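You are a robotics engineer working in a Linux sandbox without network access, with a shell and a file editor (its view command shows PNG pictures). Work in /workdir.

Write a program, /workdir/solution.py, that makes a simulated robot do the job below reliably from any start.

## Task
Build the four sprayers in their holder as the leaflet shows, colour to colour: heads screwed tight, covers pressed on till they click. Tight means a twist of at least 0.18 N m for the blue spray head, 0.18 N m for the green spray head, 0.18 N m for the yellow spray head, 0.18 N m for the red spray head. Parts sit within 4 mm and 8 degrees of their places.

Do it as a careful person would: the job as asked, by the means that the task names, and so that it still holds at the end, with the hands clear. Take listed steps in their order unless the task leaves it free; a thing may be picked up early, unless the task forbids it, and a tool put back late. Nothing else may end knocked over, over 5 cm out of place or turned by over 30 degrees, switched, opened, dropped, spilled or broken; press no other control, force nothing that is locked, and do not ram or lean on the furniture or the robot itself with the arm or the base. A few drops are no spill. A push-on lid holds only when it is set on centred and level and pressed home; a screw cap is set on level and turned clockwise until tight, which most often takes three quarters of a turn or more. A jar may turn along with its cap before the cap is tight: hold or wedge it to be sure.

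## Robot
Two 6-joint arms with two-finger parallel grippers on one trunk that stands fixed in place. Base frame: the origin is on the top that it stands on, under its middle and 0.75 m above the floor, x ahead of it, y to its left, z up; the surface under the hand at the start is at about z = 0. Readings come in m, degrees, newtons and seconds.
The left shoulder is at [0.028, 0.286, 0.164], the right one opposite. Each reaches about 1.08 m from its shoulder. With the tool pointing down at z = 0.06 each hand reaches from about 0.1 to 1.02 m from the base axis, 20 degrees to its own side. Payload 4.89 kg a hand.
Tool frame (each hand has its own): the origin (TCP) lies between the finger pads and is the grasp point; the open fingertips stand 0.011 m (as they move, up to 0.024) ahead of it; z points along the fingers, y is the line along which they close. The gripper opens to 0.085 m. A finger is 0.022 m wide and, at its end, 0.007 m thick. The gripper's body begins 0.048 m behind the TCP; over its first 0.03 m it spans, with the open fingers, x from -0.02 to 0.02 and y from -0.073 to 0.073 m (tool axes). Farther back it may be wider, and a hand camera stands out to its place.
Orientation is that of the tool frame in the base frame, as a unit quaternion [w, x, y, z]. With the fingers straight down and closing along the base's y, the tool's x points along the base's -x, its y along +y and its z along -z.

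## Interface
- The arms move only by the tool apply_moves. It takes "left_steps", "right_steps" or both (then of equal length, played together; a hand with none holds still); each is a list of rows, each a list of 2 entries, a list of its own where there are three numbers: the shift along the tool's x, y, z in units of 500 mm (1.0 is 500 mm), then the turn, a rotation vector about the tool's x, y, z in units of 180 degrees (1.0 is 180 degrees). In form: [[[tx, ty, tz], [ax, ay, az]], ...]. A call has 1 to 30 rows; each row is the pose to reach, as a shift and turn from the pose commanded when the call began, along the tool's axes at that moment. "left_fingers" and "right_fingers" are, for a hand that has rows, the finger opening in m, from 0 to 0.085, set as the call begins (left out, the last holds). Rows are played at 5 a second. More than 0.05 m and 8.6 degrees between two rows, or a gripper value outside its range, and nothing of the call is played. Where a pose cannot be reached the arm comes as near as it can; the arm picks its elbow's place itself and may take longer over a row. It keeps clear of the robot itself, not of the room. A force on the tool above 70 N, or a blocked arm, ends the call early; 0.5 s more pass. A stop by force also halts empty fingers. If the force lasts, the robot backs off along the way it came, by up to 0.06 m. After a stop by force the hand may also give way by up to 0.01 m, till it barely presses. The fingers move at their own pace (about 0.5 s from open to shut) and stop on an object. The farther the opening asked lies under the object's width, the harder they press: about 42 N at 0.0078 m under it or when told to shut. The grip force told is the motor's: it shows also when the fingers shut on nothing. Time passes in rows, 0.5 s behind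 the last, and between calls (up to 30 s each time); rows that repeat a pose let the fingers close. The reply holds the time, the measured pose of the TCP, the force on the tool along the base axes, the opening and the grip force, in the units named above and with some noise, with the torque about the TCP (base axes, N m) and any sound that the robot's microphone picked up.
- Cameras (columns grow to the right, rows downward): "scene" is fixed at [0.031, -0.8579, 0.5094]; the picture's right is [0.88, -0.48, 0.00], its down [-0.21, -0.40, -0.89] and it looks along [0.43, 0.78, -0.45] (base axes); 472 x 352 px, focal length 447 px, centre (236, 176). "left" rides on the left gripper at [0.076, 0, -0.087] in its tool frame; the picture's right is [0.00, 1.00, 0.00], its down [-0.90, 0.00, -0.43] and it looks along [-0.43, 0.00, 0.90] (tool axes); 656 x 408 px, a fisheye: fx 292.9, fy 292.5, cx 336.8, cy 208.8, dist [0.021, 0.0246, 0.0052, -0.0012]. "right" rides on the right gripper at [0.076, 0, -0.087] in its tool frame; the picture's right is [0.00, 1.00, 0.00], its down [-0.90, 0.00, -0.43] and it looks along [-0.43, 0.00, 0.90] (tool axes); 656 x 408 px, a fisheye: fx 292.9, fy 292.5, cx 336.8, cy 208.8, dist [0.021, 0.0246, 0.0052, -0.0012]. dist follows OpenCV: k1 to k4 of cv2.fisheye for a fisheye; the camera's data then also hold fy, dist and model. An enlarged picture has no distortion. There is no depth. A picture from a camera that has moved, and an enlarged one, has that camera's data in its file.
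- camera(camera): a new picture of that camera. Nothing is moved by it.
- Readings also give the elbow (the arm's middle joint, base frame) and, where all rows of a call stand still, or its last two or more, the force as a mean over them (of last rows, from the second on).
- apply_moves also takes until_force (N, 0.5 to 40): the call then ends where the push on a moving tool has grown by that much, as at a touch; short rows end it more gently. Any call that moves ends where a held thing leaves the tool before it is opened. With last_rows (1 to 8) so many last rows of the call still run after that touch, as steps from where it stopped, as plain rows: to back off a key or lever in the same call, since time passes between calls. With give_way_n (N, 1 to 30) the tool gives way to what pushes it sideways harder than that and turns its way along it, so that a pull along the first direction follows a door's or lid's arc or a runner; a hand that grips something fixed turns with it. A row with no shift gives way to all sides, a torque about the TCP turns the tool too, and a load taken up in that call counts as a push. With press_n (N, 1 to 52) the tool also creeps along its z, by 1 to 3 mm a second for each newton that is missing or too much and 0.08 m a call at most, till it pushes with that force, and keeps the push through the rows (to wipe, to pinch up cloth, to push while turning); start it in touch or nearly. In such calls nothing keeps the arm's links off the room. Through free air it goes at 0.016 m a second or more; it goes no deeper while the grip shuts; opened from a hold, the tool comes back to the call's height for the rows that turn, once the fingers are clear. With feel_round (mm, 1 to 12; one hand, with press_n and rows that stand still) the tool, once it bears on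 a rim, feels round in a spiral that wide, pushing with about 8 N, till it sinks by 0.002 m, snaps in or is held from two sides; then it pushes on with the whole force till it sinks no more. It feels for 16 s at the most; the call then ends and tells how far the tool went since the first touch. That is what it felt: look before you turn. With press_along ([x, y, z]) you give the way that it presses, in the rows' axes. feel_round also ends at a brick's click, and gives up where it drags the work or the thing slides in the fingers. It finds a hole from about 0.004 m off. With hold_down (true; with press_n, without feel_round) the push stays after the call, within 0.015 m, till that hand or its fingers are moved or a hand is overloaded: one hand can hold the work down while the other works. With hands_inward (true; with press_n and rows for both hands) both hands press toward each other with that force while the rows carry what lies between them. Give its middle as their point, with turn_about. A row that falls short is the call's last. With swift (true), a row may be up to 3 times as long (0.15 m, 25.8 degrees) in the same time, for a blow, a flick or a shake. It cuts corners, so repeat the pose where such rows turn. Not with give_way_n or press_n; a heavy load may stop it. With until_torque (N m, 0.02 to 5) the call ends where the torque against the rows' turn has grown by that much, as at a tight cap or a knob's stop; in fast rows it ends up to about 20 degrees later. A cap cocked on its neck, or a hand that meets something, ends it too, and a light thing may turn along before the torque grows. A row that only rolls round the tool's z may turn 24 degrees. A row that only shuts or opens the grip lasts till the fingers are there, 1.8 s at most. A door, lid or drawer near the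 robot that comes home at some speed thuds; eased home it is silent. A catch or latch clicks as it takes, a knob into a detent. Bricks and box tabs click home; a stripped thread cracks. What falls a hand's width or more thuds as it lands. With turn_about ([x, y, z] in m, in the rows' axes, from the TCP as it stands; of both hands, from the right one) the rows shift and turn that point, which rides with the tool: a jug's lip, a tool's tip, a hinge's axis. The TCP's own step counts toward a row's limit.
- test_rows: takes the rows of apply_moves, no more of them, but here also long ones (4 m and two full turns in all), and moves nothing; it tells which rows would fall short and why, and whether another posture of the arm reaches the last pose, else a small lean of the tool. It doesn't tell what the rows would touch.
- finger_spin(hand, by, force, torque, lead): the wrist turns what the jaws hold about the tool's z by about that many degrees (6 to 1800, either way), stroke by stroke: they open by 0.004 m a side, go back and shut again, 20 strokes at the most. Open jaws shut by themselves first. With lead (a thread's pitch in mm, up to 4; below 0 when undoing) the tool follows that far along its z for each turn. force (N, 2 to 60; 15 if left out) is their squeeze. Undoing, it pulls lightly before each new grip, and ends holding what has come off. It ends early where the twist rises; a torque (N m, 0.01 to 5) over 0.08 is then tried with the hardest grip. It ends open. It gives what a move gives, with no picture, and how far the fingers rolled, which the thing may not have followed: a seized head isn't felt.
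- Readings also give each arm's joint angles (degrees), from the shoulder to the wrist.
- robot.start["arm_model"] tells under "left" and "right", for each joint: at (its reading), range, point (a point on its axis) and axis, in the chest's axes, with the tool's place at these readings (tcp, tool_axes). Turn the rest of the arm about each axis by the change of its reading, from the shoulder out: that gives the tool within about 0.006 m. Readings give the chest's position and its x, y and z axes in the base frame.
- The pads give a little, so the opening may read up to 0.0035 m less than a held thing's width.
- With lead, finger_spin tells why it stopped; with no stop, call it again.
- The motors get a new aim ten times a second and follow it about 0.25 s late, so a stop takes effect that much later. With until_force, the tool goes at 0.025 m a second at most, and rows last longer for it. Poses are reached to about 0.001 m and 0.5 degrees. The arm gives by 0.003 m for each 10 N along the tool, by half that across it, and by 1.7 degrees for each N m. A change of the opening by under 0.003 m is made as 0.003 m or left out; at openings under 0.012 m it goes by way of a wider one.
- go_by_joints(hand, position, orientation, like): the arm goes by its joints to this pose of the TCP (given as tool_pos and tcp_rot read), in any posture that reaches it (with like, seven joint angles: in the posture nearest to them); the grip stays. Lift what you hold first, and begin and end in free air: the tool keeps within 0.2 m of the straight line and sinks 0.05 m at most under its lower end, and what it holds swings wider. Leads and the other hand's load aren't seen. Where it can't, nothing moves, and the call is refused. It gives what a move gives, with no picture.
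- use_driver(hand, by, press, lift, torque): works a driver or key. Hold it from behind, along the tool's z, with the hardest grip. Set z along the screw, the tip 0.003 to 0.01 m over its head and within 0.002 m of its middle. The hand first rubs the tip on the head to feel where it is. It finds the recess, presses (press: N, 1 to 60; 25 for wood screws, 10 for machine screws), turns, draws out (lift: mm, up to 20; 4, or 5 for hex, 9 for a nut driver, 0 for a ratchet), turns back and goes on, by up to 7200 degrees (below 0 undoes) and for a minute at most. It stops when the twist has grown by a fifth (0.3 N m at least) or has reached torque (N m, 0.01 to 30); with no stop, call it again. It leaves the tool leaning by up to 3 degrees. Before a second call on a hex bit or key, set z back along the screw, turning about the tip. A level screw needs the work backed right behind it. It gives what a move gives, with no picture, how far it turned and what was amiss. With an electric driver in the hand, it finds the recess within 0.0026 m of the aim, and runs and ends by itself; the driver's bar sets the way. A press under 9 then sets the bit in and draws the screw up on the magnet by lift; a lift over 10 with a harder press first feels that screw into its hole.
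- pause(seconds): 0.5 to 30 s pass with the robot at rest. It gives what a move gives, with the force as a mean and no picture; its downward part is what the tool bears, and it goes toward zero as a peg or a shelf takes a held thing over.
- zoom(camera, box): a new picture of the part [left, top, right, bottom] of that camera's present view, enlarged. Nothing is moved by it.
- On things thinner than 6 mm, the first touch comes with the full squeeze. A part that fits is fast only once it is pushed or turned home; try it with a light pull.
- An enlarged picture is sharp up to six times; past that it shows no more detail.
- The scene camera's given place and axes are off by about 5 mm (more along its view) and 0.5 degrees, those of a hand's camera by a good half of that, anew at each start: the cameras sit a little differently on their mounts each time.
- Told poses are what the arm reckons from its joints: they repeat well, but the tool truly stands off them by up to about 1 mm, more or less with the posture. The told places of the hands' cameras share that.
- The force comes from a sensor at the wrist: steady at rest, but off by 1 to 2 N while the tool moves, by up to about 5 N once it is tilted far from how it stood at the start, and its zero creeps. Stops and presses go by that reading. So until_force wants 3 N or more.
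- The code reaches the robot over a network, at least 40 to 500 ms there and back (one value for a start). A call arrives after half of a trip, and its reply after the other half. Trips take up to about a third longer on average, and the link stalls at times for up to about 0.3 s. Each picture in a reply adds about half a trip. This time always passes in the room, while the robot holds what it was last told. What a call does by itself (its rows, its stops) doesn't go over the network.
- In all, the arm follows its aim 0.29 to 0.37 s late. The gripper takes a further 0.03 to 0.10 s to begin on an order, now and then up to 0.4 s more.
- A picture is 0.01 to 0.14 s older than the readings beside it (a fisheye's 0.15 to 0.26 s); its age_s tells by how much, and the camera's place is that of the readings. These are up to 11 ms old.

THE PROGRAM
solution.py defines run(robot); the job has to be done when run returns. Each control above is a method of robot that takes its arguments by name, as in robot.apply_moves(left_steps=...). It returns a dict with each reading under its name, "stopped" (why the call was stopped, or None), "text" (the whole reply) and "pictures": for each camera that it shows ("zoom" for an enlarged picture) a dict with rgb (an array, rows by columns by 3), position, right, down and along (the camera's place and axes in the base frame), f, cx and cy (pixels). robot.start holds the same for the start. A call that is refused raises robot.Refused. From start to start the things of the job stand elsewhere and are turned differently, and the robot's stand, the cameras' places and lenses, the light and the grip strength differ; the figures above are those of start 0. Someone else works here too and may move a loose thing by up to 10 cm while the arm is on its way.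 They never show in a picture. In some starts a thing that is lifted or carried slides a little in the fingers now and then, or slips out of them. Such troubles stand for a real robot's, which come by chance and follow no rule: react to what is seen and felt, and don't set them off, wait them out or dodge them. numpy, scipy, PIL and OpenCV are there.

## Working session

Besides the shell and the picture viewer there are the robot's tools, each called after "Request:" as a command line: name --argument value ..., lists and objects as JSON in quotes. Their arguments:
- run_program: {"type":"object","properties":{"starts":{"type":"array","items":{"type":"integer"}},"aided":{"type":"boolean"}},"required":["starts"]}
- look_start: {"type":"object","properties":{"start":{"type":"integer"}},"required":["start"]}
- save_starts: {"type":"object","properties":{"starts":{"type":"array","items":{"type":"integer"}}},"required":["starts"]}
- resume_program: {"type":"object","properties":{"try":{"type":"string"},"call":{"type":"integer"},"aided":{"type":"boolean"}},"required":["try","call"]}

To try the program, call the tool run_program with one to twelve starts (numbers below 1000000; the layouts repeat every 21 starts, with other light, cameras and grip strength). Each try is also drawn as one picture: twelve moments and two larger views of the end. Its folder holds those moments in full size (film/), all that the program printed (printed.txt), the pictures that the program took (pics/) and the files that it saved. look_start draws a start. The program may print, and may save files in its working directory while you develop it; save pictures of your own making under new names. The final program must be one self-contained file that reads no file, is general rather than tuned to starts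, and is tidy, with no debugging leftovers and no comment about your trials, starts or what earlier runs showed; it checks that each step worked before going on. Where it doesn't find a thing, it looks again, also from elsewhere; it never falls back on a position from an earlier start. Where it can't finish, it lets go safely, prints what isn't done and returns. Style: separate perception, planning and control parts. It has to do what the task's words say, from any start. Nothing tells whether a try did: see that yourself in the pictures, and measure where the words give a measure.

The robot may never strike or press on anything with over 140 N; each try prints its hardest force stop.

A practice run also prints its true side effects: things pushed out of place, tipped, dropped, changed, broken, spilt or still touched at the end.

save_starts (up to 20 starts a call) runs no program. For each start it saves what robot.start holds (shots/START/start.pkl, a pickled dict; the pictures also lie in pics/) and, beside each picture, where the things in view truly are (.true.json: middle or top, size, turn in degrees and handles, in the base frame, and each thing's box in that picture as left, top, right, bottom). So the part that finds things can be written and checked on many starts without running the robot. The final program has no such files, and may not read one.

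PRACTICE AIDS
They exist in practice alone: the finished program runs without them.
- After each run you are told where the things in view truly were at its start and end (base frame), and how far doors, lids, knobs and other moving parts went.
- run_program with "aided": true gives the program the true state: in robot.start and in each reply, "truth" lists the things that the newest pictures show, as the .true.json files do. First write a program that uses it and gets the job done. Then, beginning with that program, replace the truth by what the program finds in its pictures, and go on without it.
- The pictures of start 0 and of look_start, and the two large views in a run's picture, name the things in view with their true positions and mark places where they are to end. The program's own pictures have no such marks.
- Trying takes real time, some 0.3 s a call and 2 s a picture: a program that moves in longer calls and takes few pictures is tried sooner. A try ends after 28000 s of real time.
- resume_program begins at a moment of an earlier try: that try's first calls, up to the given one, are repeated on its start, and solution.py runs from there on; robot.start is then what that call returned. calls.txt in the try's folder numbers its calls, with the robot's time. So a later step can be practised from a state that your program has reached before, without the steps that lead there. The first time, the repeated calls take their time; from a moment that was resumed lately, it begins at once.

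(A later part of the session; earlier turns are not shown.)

View /workdir/runs/033_start11/film.png

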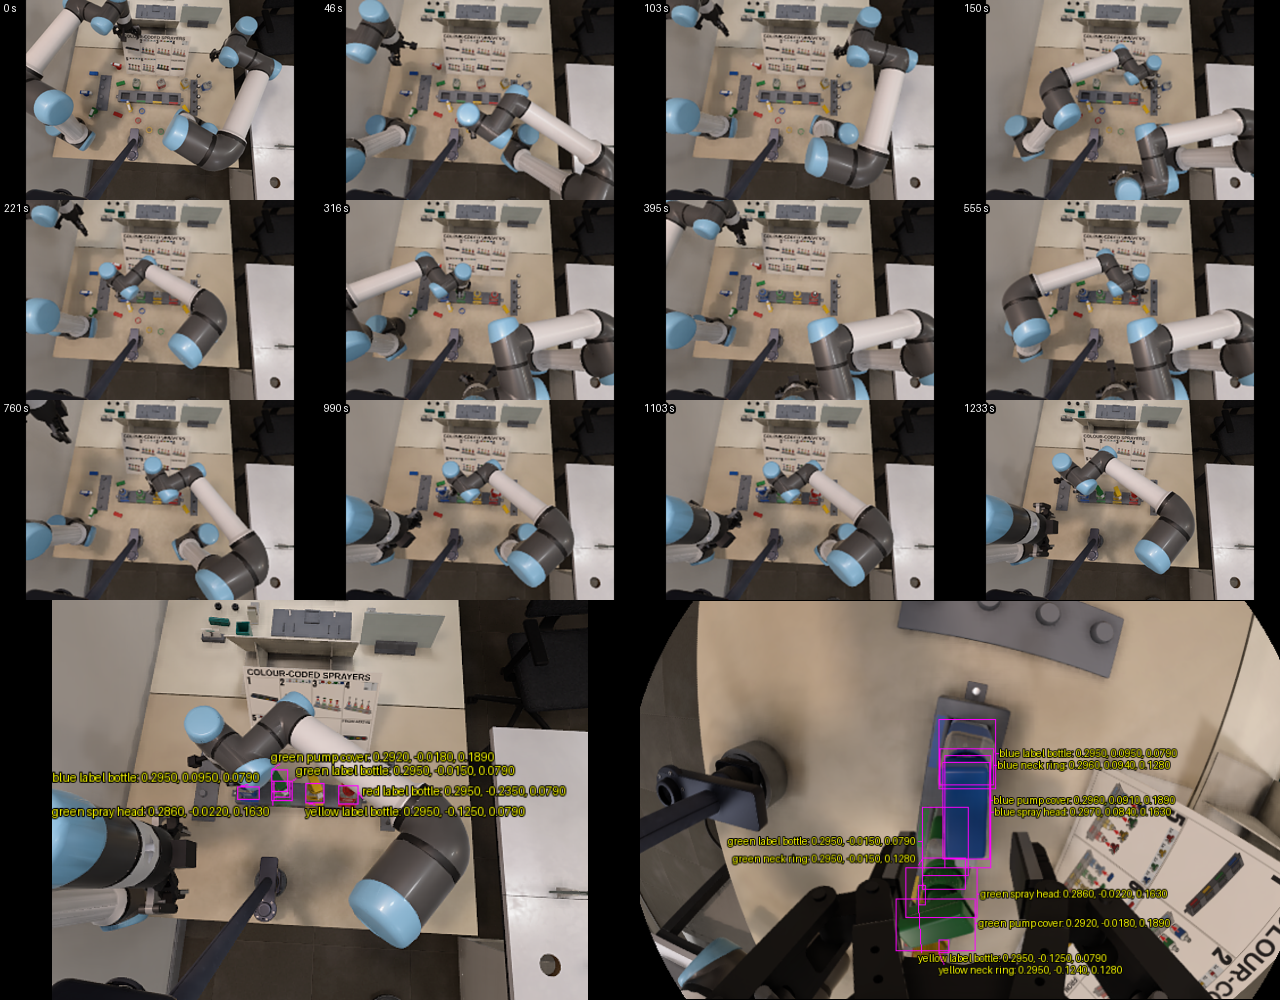

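```bash
cd /workdir && wc -l src/*.py && cat src/j_job.py
```

```text
   105 src/a_geometry.py
   131 src/b_shapes.py
   239 src/c_models.py
   221 src/d_vision.py
   101 src/e_fit.py
   338 src/f_world.py
   229 src/g1_planning.py
   225 src/g2_transfer.py
   153 src/h_control.py
   134 src/i_cell.py
   319 src/j_job.py
  2195 total


class Screwing:
    """Screws the head in an arm's hand tight, from where it rests on the thread.

    The hand presses on the head while it turns, or the head would bind on its gasket well before the thread ends.
    """

    WINDING = 819            # the length of the thread
    BRISK = 780              # the part of that which needs no care
    LEAD = 3.5 * MM / 360    # how far the head sinks for each degree
    PRELOAD = 7.5 * MM       # the hand aims this far below where it is, so that it presses with some 17 N
    TIGHT = 0.4              # N m; well over what is asked, since the reading scatters

    def __init__(self, arm, opening):
        self.arm, self.opening = arm, opening
        self.axis, self.top = shift(*arm.load.pose[:2, 3]), arm.pose[2, 3]
        self.idle, self.turned = arm.reading("ft_torque")[2], 0.0

    @property
    def twist(self):
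        return self.arm.reading("ft_torque")[2] - self.idle

    def round_axis(self, angle, pose):
        return self.axis @ turn(Z, angle) @ inverse(self.axis) @ pose

    def at_height(self, height):
        return shift(z=height - self.arm.aim[2, 3]) @ self.arm.aim

    def press(self):
        self.arm.play(straight(self.arm.aim, self.at_height(self.arm.pose[2, 3] - self.PRELOAD), 3 * MM))

    def ease(self):
        """Takes the push and the twist off the head."""
        unwound = self.round_axis(np.clip(2 * self.twist, 0, 2), self.at_height(self.top - min(self.LEAD * self.turned, HEAD.bears)))
        self.arm.play(straight(self.arm.aim, unwound, 3 * MM))

    def wind(self, angle, step, **options):
        """Turns clockwise. True if the twist ended that early."""
        before = self.at_height(self.arm.pose[2, 3] - self.PRELOAD)
        angles = np.linspace(0, angle, int(np.ceil(angle / step - 1e-6)) + 1)[1:]
        stopped = self.arm.play([shift(z=-self.LEAD * a) @ self.round_axis(-a, before) for a in angles], **options)
        self.turned -= heading(self.arm.aim @ inverse(before))
        return bool(stopped)

    def regrip(self):
        """Lets go, winds the wrist back by half a turn above the head, and takes the head again."""
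        self.ease()
        arm, head, low = self.arm, self.arm.load, self.arm.aim
        high, target = shift(z=0.036) @ low, self.round_axis(180, low)
        arm.load = None
        arm.set_fingers(self.opening)
        arm.move([high, *(self.round_axis(angle, high) for angle in np.linspace(0, 180, 24))])
        arm.feel_to(target)
        if separation(arm.pose, target)[0] > 3 * MM:
            raise Trouble(f"the fingers met something on their way to the {head}")
        arm.set_fingers(0)
        arm.load, arm.grip = head, arm.grip._replace(tool=inverse(head.pose) @ arm.aim)

    def holds(self):
        """Tries the head in small steps. True if it takes a tight head's twist."""
        self.press()
        for _ in range(5):
            self.wind(0.6, 0.6)
            if self.twist > self.TIGHT:
                return True
        return False

    def run(self):
        self.press()
        for _ in range(40):
            room, left = winding_room(self.arm.linkage, self.arm.joints), self.BRISK - self.turned
            if room < 25:
                self.regrip()
                self.press()
            elif self.wind(min(room, left, 165), 8, until_torque=0.3) if left > 10 else self.wind(24, 0.8, until_torque=0.2):
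                if self.holds():
                    return self.ease()
        raise Trouble(f"the {self.arm.load} does not get tight")


class Builder:
    """Puts the sprayers together, step by step as the leaflet shows."""

    CLEAR_HEIGHT = 0.175   # above this, nothing that lies or stands about is in the way
    PATIENCE = 55          # how many times in all a part is taken or tried

    def __init__(self, cell):
        self.cell, self.world = cell, cell.world
        self.colours = list(COLOURS[::-1])   # the sprayers that can still be finished

    def build(self):
        self.cell.survey()
        for _ in range(self.PATIENCE):
            kind = next((kind for kind in STEPS if self.pending(kind)), None)
            if kind is None:
                return
            try:
                self.advance(kind)
            except Trouble as trouble:
                print(f"Setback: {trouble}.")
                if not self.recover():
                    raise Trouble("a part cannot be laid down") from None

    def pending(self, kind):
        return [colour for colour in self.colours if not self.world.fitted(kind, colour)]

    def give_up(self, colours, reason):
        print(f"Leaving the {' and the '.join(colours)} sprayer: {reason}.")
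        self.colours = [colour for colour in self.colours if colour not in colours]

    def seats(self, kind, colour):
        seat = self.world.seat(kind, colour)
        return twins(kind, seat @ turn(Z, Screwing.WINDING) if kind is HEAD else seat)

    def advance(self, kind):
        """Fits one more part of a kind, or else does something that makes that possible."""
        cell, world, linkages = self.cell, self.world, self.cell.linkages
        for part in world.missing:
            if part.last_pose is not None:
                return cell.search(part)
        parts = [(part, colour) for colour in self.pending(kind) for part in world.parts
                 if part.kind is kind and not part.fitted and (kind is TUBE or part.colour == colour)]
        wanted = [(part, colour) for part, colour in parts if part.pose is not None]
        for part, colour in wanted:
            if transfer := plan_transfer(world, linkages, part, self.seats(kind, colour), True):
                return self.carry_out(transfer, colour)
        for part, colour in wanted:
            if transfer := plan_detour(world, linkages, part, self.seats(kind, colour)) or plan_clearing(world, linkages, part):
                return self.carry_out(transfer)
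        if wanted and world.shunned:
            return world.shunned.clear()
        if wanted:
            return self.give_up(self.pending(kind), f"no hand can get at its {kind.name}")
        cell.search_table([part for part, _ in parts])
        if all(part.pose is None for part, _ in parts):
            self.give_up(self.pending(kind), f"its {kind.name} is nowhere to be seen")

    def carry_out(self, transfer, colour=None):
        """Takes a part and fits it onto the sprayer of a colour, or else lays it down."""
        arm, place = self.cell.arm_of(transfer.linkage), transfer.part.pose
        try:
            self.pick(arm, transfer)
            place = transfer.goal
            self.mount(arm, transfer, colour) if colour else self.set_down(arm, transfer)
        except Trouble as trouble:
            if not isinstance(trouble, Mishap):
                self.world.shunned.append((arm.linkage, place @ transfer.grip.tool))
            raise

    def pick(self, arm, transfer):
        """Takes a part as planned, looking again on the way."""
        cell, part, grip = self.cell, transfer.part, transfer.grip
        pose, end = part.pose @ grip.tool, transfer.goal @ grip.tool
        above = shift(*way_out(part, pose)) @ pose
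        afar = cell.space(arm, (part,), alone=True).reach(above, pose[:3, 3] - 0.16 * pose[:3, 2] - above[:3, 3],
                                                          hand_with(transfer.opening), 0.012)
        if afar[2, 3] > above[2, 3] + 0.04 and above[2, 3] < self.CLEAR_HEIGHT:
            cell.travel(arm, afar, transfer.opening, then=[pose, shift(z=0.08) @ end, end])
            self.check_on(arm, part, 58)
            pose = part.pose @ grip.tool
            arm.line(shift(*way_out(part, pose)) @ pose)
        else:
            cell.travel(arm, above, transfer.opening, then=[pose, shift(z=0.08) @ end, end])
        self.check_on(arm, part, 50)
        pose, way = part.pose @ grip.tool, way_out(part, part.pose @ grip.tool)
        if cell.space(arm, (part,)).along(run_of(pose, way), hand_with(transfer.opening), -FAR) < -0.5 * MM:
            raise Mishap(f"the way to the {part} is no longer free")
        arm.line(shift(*way) @ pose)
        arm.feel_to(pose, 5)
        if separation(arm.pose, pose)[0] > 2.5 * MM:
            part.forget()
            raise Trouble(f"the fingers met something on their way to the {part}")
        arm.set_fingers(0)
        if not arm.pinches(grip.width):
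            part.forget()
            arm.set_fingers(transfer.opening)
            raise Trouble(f"the fingers did not close on the {part} as they should")
        arm.load, arm.grip, arm.way_back = part, grip, transfer._replace(goal=part.pose, release=transfer.opening)
        cell.rise(arm, self.CLEAR_HEIGHT)

    def check_on(self, arm, part, field):
        """Makes sure that a part and its neighbours still are where they were seen."""
        self.world.review([self.cell.look(arm, part.centre, field)], part.centre, 0.13)
        if part.pose is None:
            raise Mishap(f"the {part} is no longer where it was")

    def look_at_load(self, arm):
        """Corrects how the part in the hand is held. False if it does not show as it should."""
        part, tool = arm.load, arm.pose
        part.pose = tool @ inverse(arm.grip.tool)
        pose = fit_in_hand(part, tool, self.cell.look(arm, part.corners, 34))
        if pose is not None:
            part.pose, arm.grip = pose, arm.grip._replace(tool=inverse(pose) @ tool)
        return pose is not None

    def let_go(self, arm, pose, opening):
        """Leaves the part in the hand at a pose, and draws the hand up."""
        part, arm.load = arm.load, None
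        part.pose = pose
        arm.set_fingers(opening)
        self.cell.rise(arm, max(self.CLEAR_HEIGHT, part.corners[:, 2].max() + 0.035), without=(part,))

    def set_down(self, arm, transfer):
        """Lays the part in the hand on a free spot."""
        part = arm.load
        self.cell.travel(arm, shift(z=LIFT) @ transfer.goal @ arm.grip.tool)
        sure = self.look_at_load(arm)
        pose = transfer.goal @ arm.grip.tool
        if sure:
            arm.hop(shift(z=0.025) @ pose)
            arm.feel_to(shift(z=6 * MM) @ pose, 3)
        if not sure or arm.pose[2, 3] - pose[2, 3] < 8 * MM:
            arm.feel_to(shift(z=-6 * MM) @ pose, 3, 2 * MM)
        sure &= abs(arm.pose[2, 3] - pose[2, 3]) < 5 * MM
        self.let_go(arm, transfer.goal, transfer.release)
        if not sure:
            part.forget()

    def aim(self, arm, goal, colour):
        """Looks at the part in the hand and at what it goes onto. Returns its seat as those pictures have it."""
        cell, part, kind = self.cell, arm.load, arm.load.kind
        above = shift(z=kind.rise) @ goal @ arm.grip.tool
        aside = shift(*-0.07 * unit(above[:3, 0] * [1, 1, 0]) + 0.02 * Z) @ above
        way = np.array([above, between(above, aside, 0.5), aside])
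        if kind in (BOTTLE, TUBE) or cell.space(arm, alone=True).along(way, arm.hand) < 5 * MM:
            aside = above
        cell.travel(arm, aside, then=[goal @ arm.grip.tool])
        if not self.look_at_load(arm):
            raise Mishap(f"the {part} is not held as it was taken")
        if kind not in (HEAD, COVER):
            return goal
        base = self.world.fitted(TUBE if kind is HEAD else HEAD, colour)
        view = cell.look(arm, carry(base.pose, marked_point(base.kind)), 30)
        if self.world.refit(base, [view], ON_SEAT, (4, 2, 1)) is False and kind is HEAD:
            base.forget()
            raise Trouble(f"the {base} is not in its place")
        if kind is COVER:
            return nearest_twin(COVER, self.world.seat(COVER, colour), goal)
        return shift(*base.pose[:2, 3] - goal[:2, 3]) @ goal

    def lower(self, arm, seat, rings):
        """Lowers the part in the hand onto its seat, trying round it where it catches. True if it got there."""
        part, kind = arm.load, arm.load.kind
        slack = 7 * MM if kind is COVER else kind.bears + min((kind.entry - kind.bears) / 2, 0.012)
        for offset in probes(kind, arm.aim, rings):
            poses = [pose @ arm.grip.tool for pose in way_in(kind, seat, offset)]
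            arm.hop(poses[0])
            if not arm.feel(poses[1:]):
                break
            if part.pose[2, 3] - seat[2, 3] < slack and (kind is not COVER or self.click(arm)):
                return True
        arm.line(shift(z=seat[2, 3] + kind.rise - part.pose[2, 3]) @ arm.aim)
        return False

    def click(self, arm):
        """Presses the cover in the hand down. True if it clicks."""
        for force in 26, 34:
            arm.feel_to(shift(z=-0.025) @ arm.aim, force, MM)
            if "snap" in self.cell.link.sounds or "click" in self.cell.link.sounds:
                return True
        return False

    def mount(self, arm, transfer, colour):
        """Fits the part in the hand onto the sprayer of a colour, and checks that it is there."""
        part, kind = arm.load, arm.load.kind
        self.cell.link.sounds = ""
        for rings in 1, 2, 3:
            seat = self.aim(arm, transfer.goal, colour)
            if self.lower(arm, seat, rings):
                break
        else:
            raise Trouble(f"the {part} does not go onto its seat")
        part.fitted, part.colour = True, colour
        if kind is HEAD:
            seat = self.screw(arm, seat, transfer.release)
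        self.let_go(arm, seat, transfer.release)
        seen = self.world.refit(part, [self.cell.look(arm, part.corners)], ON_SEAT, (4, 2, 1))
        if not kind.bears:
            distance, part.pose = misfit(kind, part.pose, seat)[0], seat
            if seen is False or distance > 4 * MM:
                part.forget()
                raise Trouble(f"the {part} does not sit as it should")

    def screw(self, arm, start, opening):
        """Screws the head in the hand tight and returns its pose. One that is on its thread is never lifted again."""
        head, screwing = arm.load, Screwing(arm, opening)
        try:
            screwing.run()
        except Trouble as trouble:
            self.give_up([head.colour], trouble)
            arm.load, head.fitted = head, False
        return start @ turn(Z, -screwing.turned)

    def recover(self):
        """Brings both hands, empty, up into free air. True if that worked."""
        cell = self.cell
        for arm in cell.arms:
            for attempt in range(4):
                try:
                    cell.rise(arm, self.CLEAR_HEIGHT + 0.03)
                    if arm.load:
                        release = attempt < 2 and plan_release(self.world, cell.linkages, arm.linkage, arm.load, arm.grip)
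                        self.set_down(arm, release or arm.way_back)
                    break
                except Trouble as trouble:
                    print(f"While clearing the {arm.side} hand: {trouble}.")
        return not any(arm.load for arm in cell.arms)


def run(robot):
    builder = Builder(Cell(robot))
    try:
        builder.build()
    except Trouble as trouble:
        print(f"Stopped: {trouble}.")
    builder.recover()
    undone = [f"{colour} {kind.name}" for kind in STEPS for colour in COLOURS if not builder.world.fitted(kind, colour)]
    print("Not fitted: " + ", ".join(undone) + "." if undone else "All four sprayers are built.")
```

```bash
cd /workdir && cat src/h_control.py src/i_cell.py
```

```text
# ======================================================================
# Control
# ======================================================================

class Trouble(Exception):
    """A step did not go as planned."""


class Mishap(Trouble):
    """Trouble that came by chance and says nothing against the plan."""


class Link:
    """The robot, with its latest readings."""

    def __init__(self, robot):
        self.robot, self.readings = robot, dict(robot.start)
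        self.sounds = ""

    def call(self, control, **arguments):
        try:
            reply = getattr(self.robot, control)(**arguments)
        except self.robot.Refused as refusal:
            raise Trouble(f"{control} was refused: {refusal}") from None
        self.readings.update(reply)
        self.sounds += str(reply.get("heard", ""))
        return reply


class Arm:
    """Moves one arm through given tool poses and takes pictures with its camera."""

    CAMERA = shift(0.076, 0, -0.087) @ turn(Y, -25.5) @ turn(Z, 90)
    FOCAL, MIDDLE, SIZE = 293, np.array([336, 208]), np.array([656, 408])

    def __init__(self, link, side):
        self.link, self.side = link, side
        self.linkage, self.lens = Linkage(side, link.readings), Lens()
        self.load = None   # the part in the fingers
        self.grip = None   # how it is held
        self.way_back = None   # the transfer that puts it back where it was
        self.aim = self.pose   # the pose last commanded; the measured one scatters round it

    def reading(self, name):
        return np.array(self.link.readings[f"{self.side}_{name}"], float)

    @property
    def pose(self):
        pose = shift(*self.reading("tool_pos"))
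        pose[:3, :3] = Rotation.from_quat(np.roll(self.reading("tcp_rot"), -1)).as_matrix()
        return pose

    @property
    def joints(self):
        return np.delete(self.reading("joint angles"), 2)

    @property
    def opening(self):
        return float(np.clip(self.reading("gripper_width"), 0, 0.085))

    @property
    def hand(self):
        if self.load is None:
            return hand_with(self.opening)
        return hand_with(self.opening, self.load.kind, inverse(self.grip.tool))

    def pinches(self, width):
        """Whether the fingers press on something of about this width."""
        return self.reading("grasp_force") > 10 and -5.5 * MM < self.opening - width < 3.5 * MM

    @property
    def spheres(self):
        return self.linkage.all_spheres(self.joints, round(self.opening, 3))

    def play(self, poses, fingers=None, **options):
        """Goes through the poses, one a row, and tells why the robot stopped early, or None."""
        poses = list(poses)
        while poses:
            steps = []
            while poses and len(steps) < 30 and separation(self.aim, poses[0])[1] < 170:
                end = squared(poses.pop(0))
                steps.append(inverse(self.aim) @ end)
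            arguments = {f"{self.side}_steps": [[(s[:3, 3] / 0.5).tolist(), (rotation_vector(s) / 180).tolist()] for s in steps]}
            if fingers is not None:
                arguments[f"{self.side}_fingers"] = float(fingers)
            stopped = self.link.call("apply_moves", **arguments, **options)["stopped"]
            self.aim = self.pose if stopped else end
            self._follow_load()
            if stopped:
                return stopped
        return None

    def _follow_load(self):
        part = self.load
        if part is None:
            return
        part.pose = self.aim @ inverse(self.grip.tool)
        if not self.pinches(self.grip.width):
            self.grip = self.grip._replace(width=self.opening)
            if self.opening < 4 * MM:
                self.load = None
                part.forget()
            raise Mishap(f"the {part} has slipped")

    def move(self, poses, fingers=None):
        """Goes through the poses in free air."""
        stopped = self.play(poses, fingers)
        distance, angle = separation(self.pose, poses[-1])
        self.aim = between(self.aim, self.pose, 0.3 if distance < 3 * MM and angle < 1.5 else 1)
        if stopped or distance > 0.012 or angle > 4:
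            raise Trouble(f"the {self.side} arm did not arrive: {stopped or 'it fell short'}")

    def line(self, target):
        self.move(straight(self.aim, target, 0.035))

    def hop(self, target):
        """Goes to a pose nearby: first up, then across, then down."""
        height = max(self.aim[2, 3], target[2, 3])
        corners = [self.aim, *(shift(z=height - pose[2, 3]) @ pose for pose in (self.aim, target)), target]
        self.move([pose for a, b in zip(corners, corners[1:]) for pose in straight(a, b, 0.035)])

    def feel(self, poses, force=4):
        """Goes slowly down through the poses. True if something was touched on the way."""
        touched = bool(self.play(poses, until_force=force))
        if touched:
            nearest = min(poses, key=lambda pose: separation(pose, self.pose)[0])
            self.aim = shift(z=self.pose[2, 3] - nearest[2, 3]) @ nearest
            self._follow_load()
        return touched

    def feel_to(self, target, force=4, step=4.5 * MM):
        return self.feel(straight(self.aim, target, step), force)

    def set_fingers(self, opening):
        self.play([self.aim], opening)
        for _ in range(3):
            if abs(self.opening - opening) > 3 * MM and (opening > self.opening or self.reading("grasp_force") < 20):
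                self.play([self.aim] * 2, opening)

    def pixels(self, points):
        """Roughly where points show in the camera's picture."""
        local = carry(inverse(self.pose @ self.CAMERA), np.reshape(points, (-1, 3)))
        return self.MIDDLE + self.FOCAL * np.arctan2(np.hypot(*local.T[:2]), local[:, 2])[:, None] * unit(local[:, :2])

    def zoom_box(self, points, field):
        """The box of the camera's picture that shows some points and at least a field of view."""
        pixels = np.clip(self.pixels(points), 0, self.SIZE)
        width = np.clip(np.ptp(pixels, axis=0).max() + 30, self.FOCAL * np.radians(field), 380)
        half = width / 2 * self.SIZE / self.SIZE[0]
        middle = np.clip((pixels.min(0) + pixels.max(0)) / 2, half + 1, self.SIZE - half - 1)
        return [*(middle - half).tolist(), *(middle + half).tolist()]


class Cell:
    """Both arms at their table: moves them clear of everything, and keeps the world up to date."""

    # Where the right hand looks from for a view of the whole table: x, y, heading and lean.
    SURVEY = ((0.44, -0.08, 90, 0), (0.45, -0.32, 0, 0), (0.38, -0.24, -90, -8), (0.36, -0.27, -155, -12))

    def __init__(self, robot):
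        self.link = Link(robot)
        self.arms = [Arm(self.link, side) for side in ("right", "left")]
        self.linkages = [arm.linkage for arm in self.arms]
        feet = [Box(shift(*linkage.column[:2], 0.02), np.array([0.078, 0.078, 0.02]), 0.078) for linkage in self.linkages]
        self.world = World(feet + boxes_round([(*robot.start["pictures"]["scene"]["position"], 0.12)]))
        left = self.arms[1].spheres
        self.world.wall = max(self.world.wall, (left[:, 1] + left[:, 3]).max())
        self.unseen = [block((0.2, 2), (-0.33, 0.33), (0, 0.16))]

    def arm_of(self, linkage):
        return self.arms[self.linkages.index(linkage)]

    def other(self, arm):
        return self.arms[arm is self.arms[0]]

    def space(self, arm, without=(), alone=False):
        """Where an arm can be; alone, as if the other one were out of its way."""
        other = self.other(arm)
        boxes = boxes_round([other.linkage.column]) if alone else boxes_round(other.spheres, 0.015)
        return Space(arm.linkage, scenery(self.world, (arm.load, *without)) + self.unseen + boxes)

    def make_room(self, arm, postures):
        """Takes the other arm out of the way of an arm that is to pass through some postures."""
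        other = self.other(arm)
        postures = [arm.joints, *(joints for joints in postures if np.isfinite(joints[0]))]
        swept = np.concatenate([arm.linkage.all_spheres(np.linspace(a, b, int(np.abs(a - b).max() / 12) + 2), 0.085)[:, ::2]
                                for a, b in zip(postures, postures[1:] + postures[-1:])]).reshape(-1, 4)
        now = sphere_gap(other.spheres, swept)
        if now > 0.07:
            return
        space = self.space(other)
        rests = space.rests(other.hand, np.clip(other.joints[5], -90, 90))
        gaps = np.array([sphere_gap(other.linkage.all_spheres(rest, 0.085), swept) for rest in rests])
        costs = np.abs(rests - other.joints).max(1) / 1500 - np.minimum(gaps, 0.16)
        for k in np.argsort(costs)[:6]:
            if gaps[k] > now + 0.01 and (route := space.route(other.joints, rests[k], other.hand)):
                return other.move(tool_path(other.linkage, route))

    def travel(self, arm, pose, fingers=None, then=()):
        """Takes the tool to a pose through free air; then lists poses that it will go to afterwards."""
        joints = arm.linkage.solve(pose)
        if not np.isfinite(joints[0]):
            raise Trouble(f"the {arm.side} arm cannot reach that far")
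        self.make_room(arm, arm.linkage.solve([pose, *then]))
        hand = arm.hand if fingers is None else np.concatenate([arm.hand, hand_with(fingers)])
        space = self.space(arm)
        route = space.gaps(joints[None], hand)[0] > -2 * MM and space.route(arm.joints, joints, hand)
        if not route:
            raise Trouble(f"the {arm.side} arm finds no free way")
        arm.move(tool_path(arm.linkage, route), fingers)

    def rise(self, arm, height, without=()):
        """Draws the hand straight up until all of it and its load is above a height, or as far as there is room."""
        spheres = carry_spheres(arm.aim, arm.hand)
        needed = height - (spheres[:, 2] - spheres[:, 3]).min()
        if needed > 2 * MM:
            arm.line(self.space(arm, without).reach(arm.aim, needed * Z, hand_with(arm.opening)))

    def look(self, arm, points, field=40):
        picture = self.link.call("zoom", camera=arm.side, box=arm.zoom_box(points, field))["pictures"]["zoom"]
        return View(picture, arm.lens, np.concatenate([each.spheres for each in self.arms]))

    def sweep(self, arm, offset=np.eye(4)):
        """Views of an arm's half of the table."""
        sign, views = arm.linkage.mirror[1], []
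        for x, y, yaw, lean in self.SURVEY:
            pose = pointing_down(x, y * sign, 0.42, yaw * sign) @ turn(Y, lean) @ offset
            if self.space(arm, alone=True).along(pose[None], arm.hand) > 0.01:
                self.travel(arm, pose)
                views += [self.look(arm, carry(arm.pose, (0.02, side, 0.45)), 58) for side in (-0.27, 0.27)]
        return views

    def survey(self):
        """Finds the holder, learns the cameras from it, and finds everything else."""
        world, seen = self.world, []
        for arm in self.arms:
            arm.line(shift(z=max(0.45 - arm.pose[2, 3], 0)) @ arm.pose)
        for arm in self.arms:
            views = self.sweep(arm)
            arm.lens.table = table_colour(views)
            for offset in shift(), shift(0.04, 0.04, 0.05), shift(-0.04, -0.04, -0.04):
                if world.holder.pose is None:
                    views += self.sweep(arm, offset) if offset[:3, 3].any() else []
                    world.holder.pose = spot_holder(views)
            if world.holder.pose is None:
                raise Trouble("the holder is nowhere to be seen")
            calibrate(arm.lens, views, world.holder)
            middle = carry(world.holder.pose, (-0.05, 0, 0.23))
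            for yaw in -90, 90:
                self.travel(arm, pointing_down(*middle, yaw * arm.linkage.mirror[1]) @ shift(-0.04))
                views.append(self.look(arm, carry(world.holder.pose, (-0.05, -0.03, 0.04)), 66))
            if calibrate(arm.lens, views, world.holder) < 0.4:
                raise Trouble("the holder does not look as it should")
            seen += views
        world.find_leaflet(seen)
        world.find_wall(seen)
        world.detect(seen, world.missing)
        self.unseen = []
        self.search_table(world.missing)

    def search(self, part):
        """Looks for a part that has gone missing: round where it last was, then over the whole table."""
        world, point, views = self.world, part.centre * [1, 1, 0], []
        for _ in range(4):
            linkage, joints = plan_vantage(world, self.linkages, point, [view.pose[:3, 3] for view in views])
            if linkage:
                self.travel(self.arm_of(linkage), linkage.pose(joints))
                views.append(self.look(self.arm_of(linkage), point + 0.04 * Z, 62))
            if len(views) > 1:
                world.find_on_seat(part, views)
                world.review(views, point, 0.2)
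                world.detect(views, world.missing)
            if part.pose is not None:
                return
        self.search_table([part], views)
        part.last_pose = None

    def search_table(self, things, views=()):
        """Looks over the whole table, from more than one place, until some things are found."""
        world, views = self.world, list(views)
        for offset, arm in itertools.product((shift(0.03, -0.05, 0.04), shift(-0.05, 0.05, -0.03)), self.arms):
            if any(thing.pose is None for thing in things):
                views += self.sweep(arm, offset)
                world.review(views, world.holder.centre, 2)
                world.detect(views, world.missing)
```

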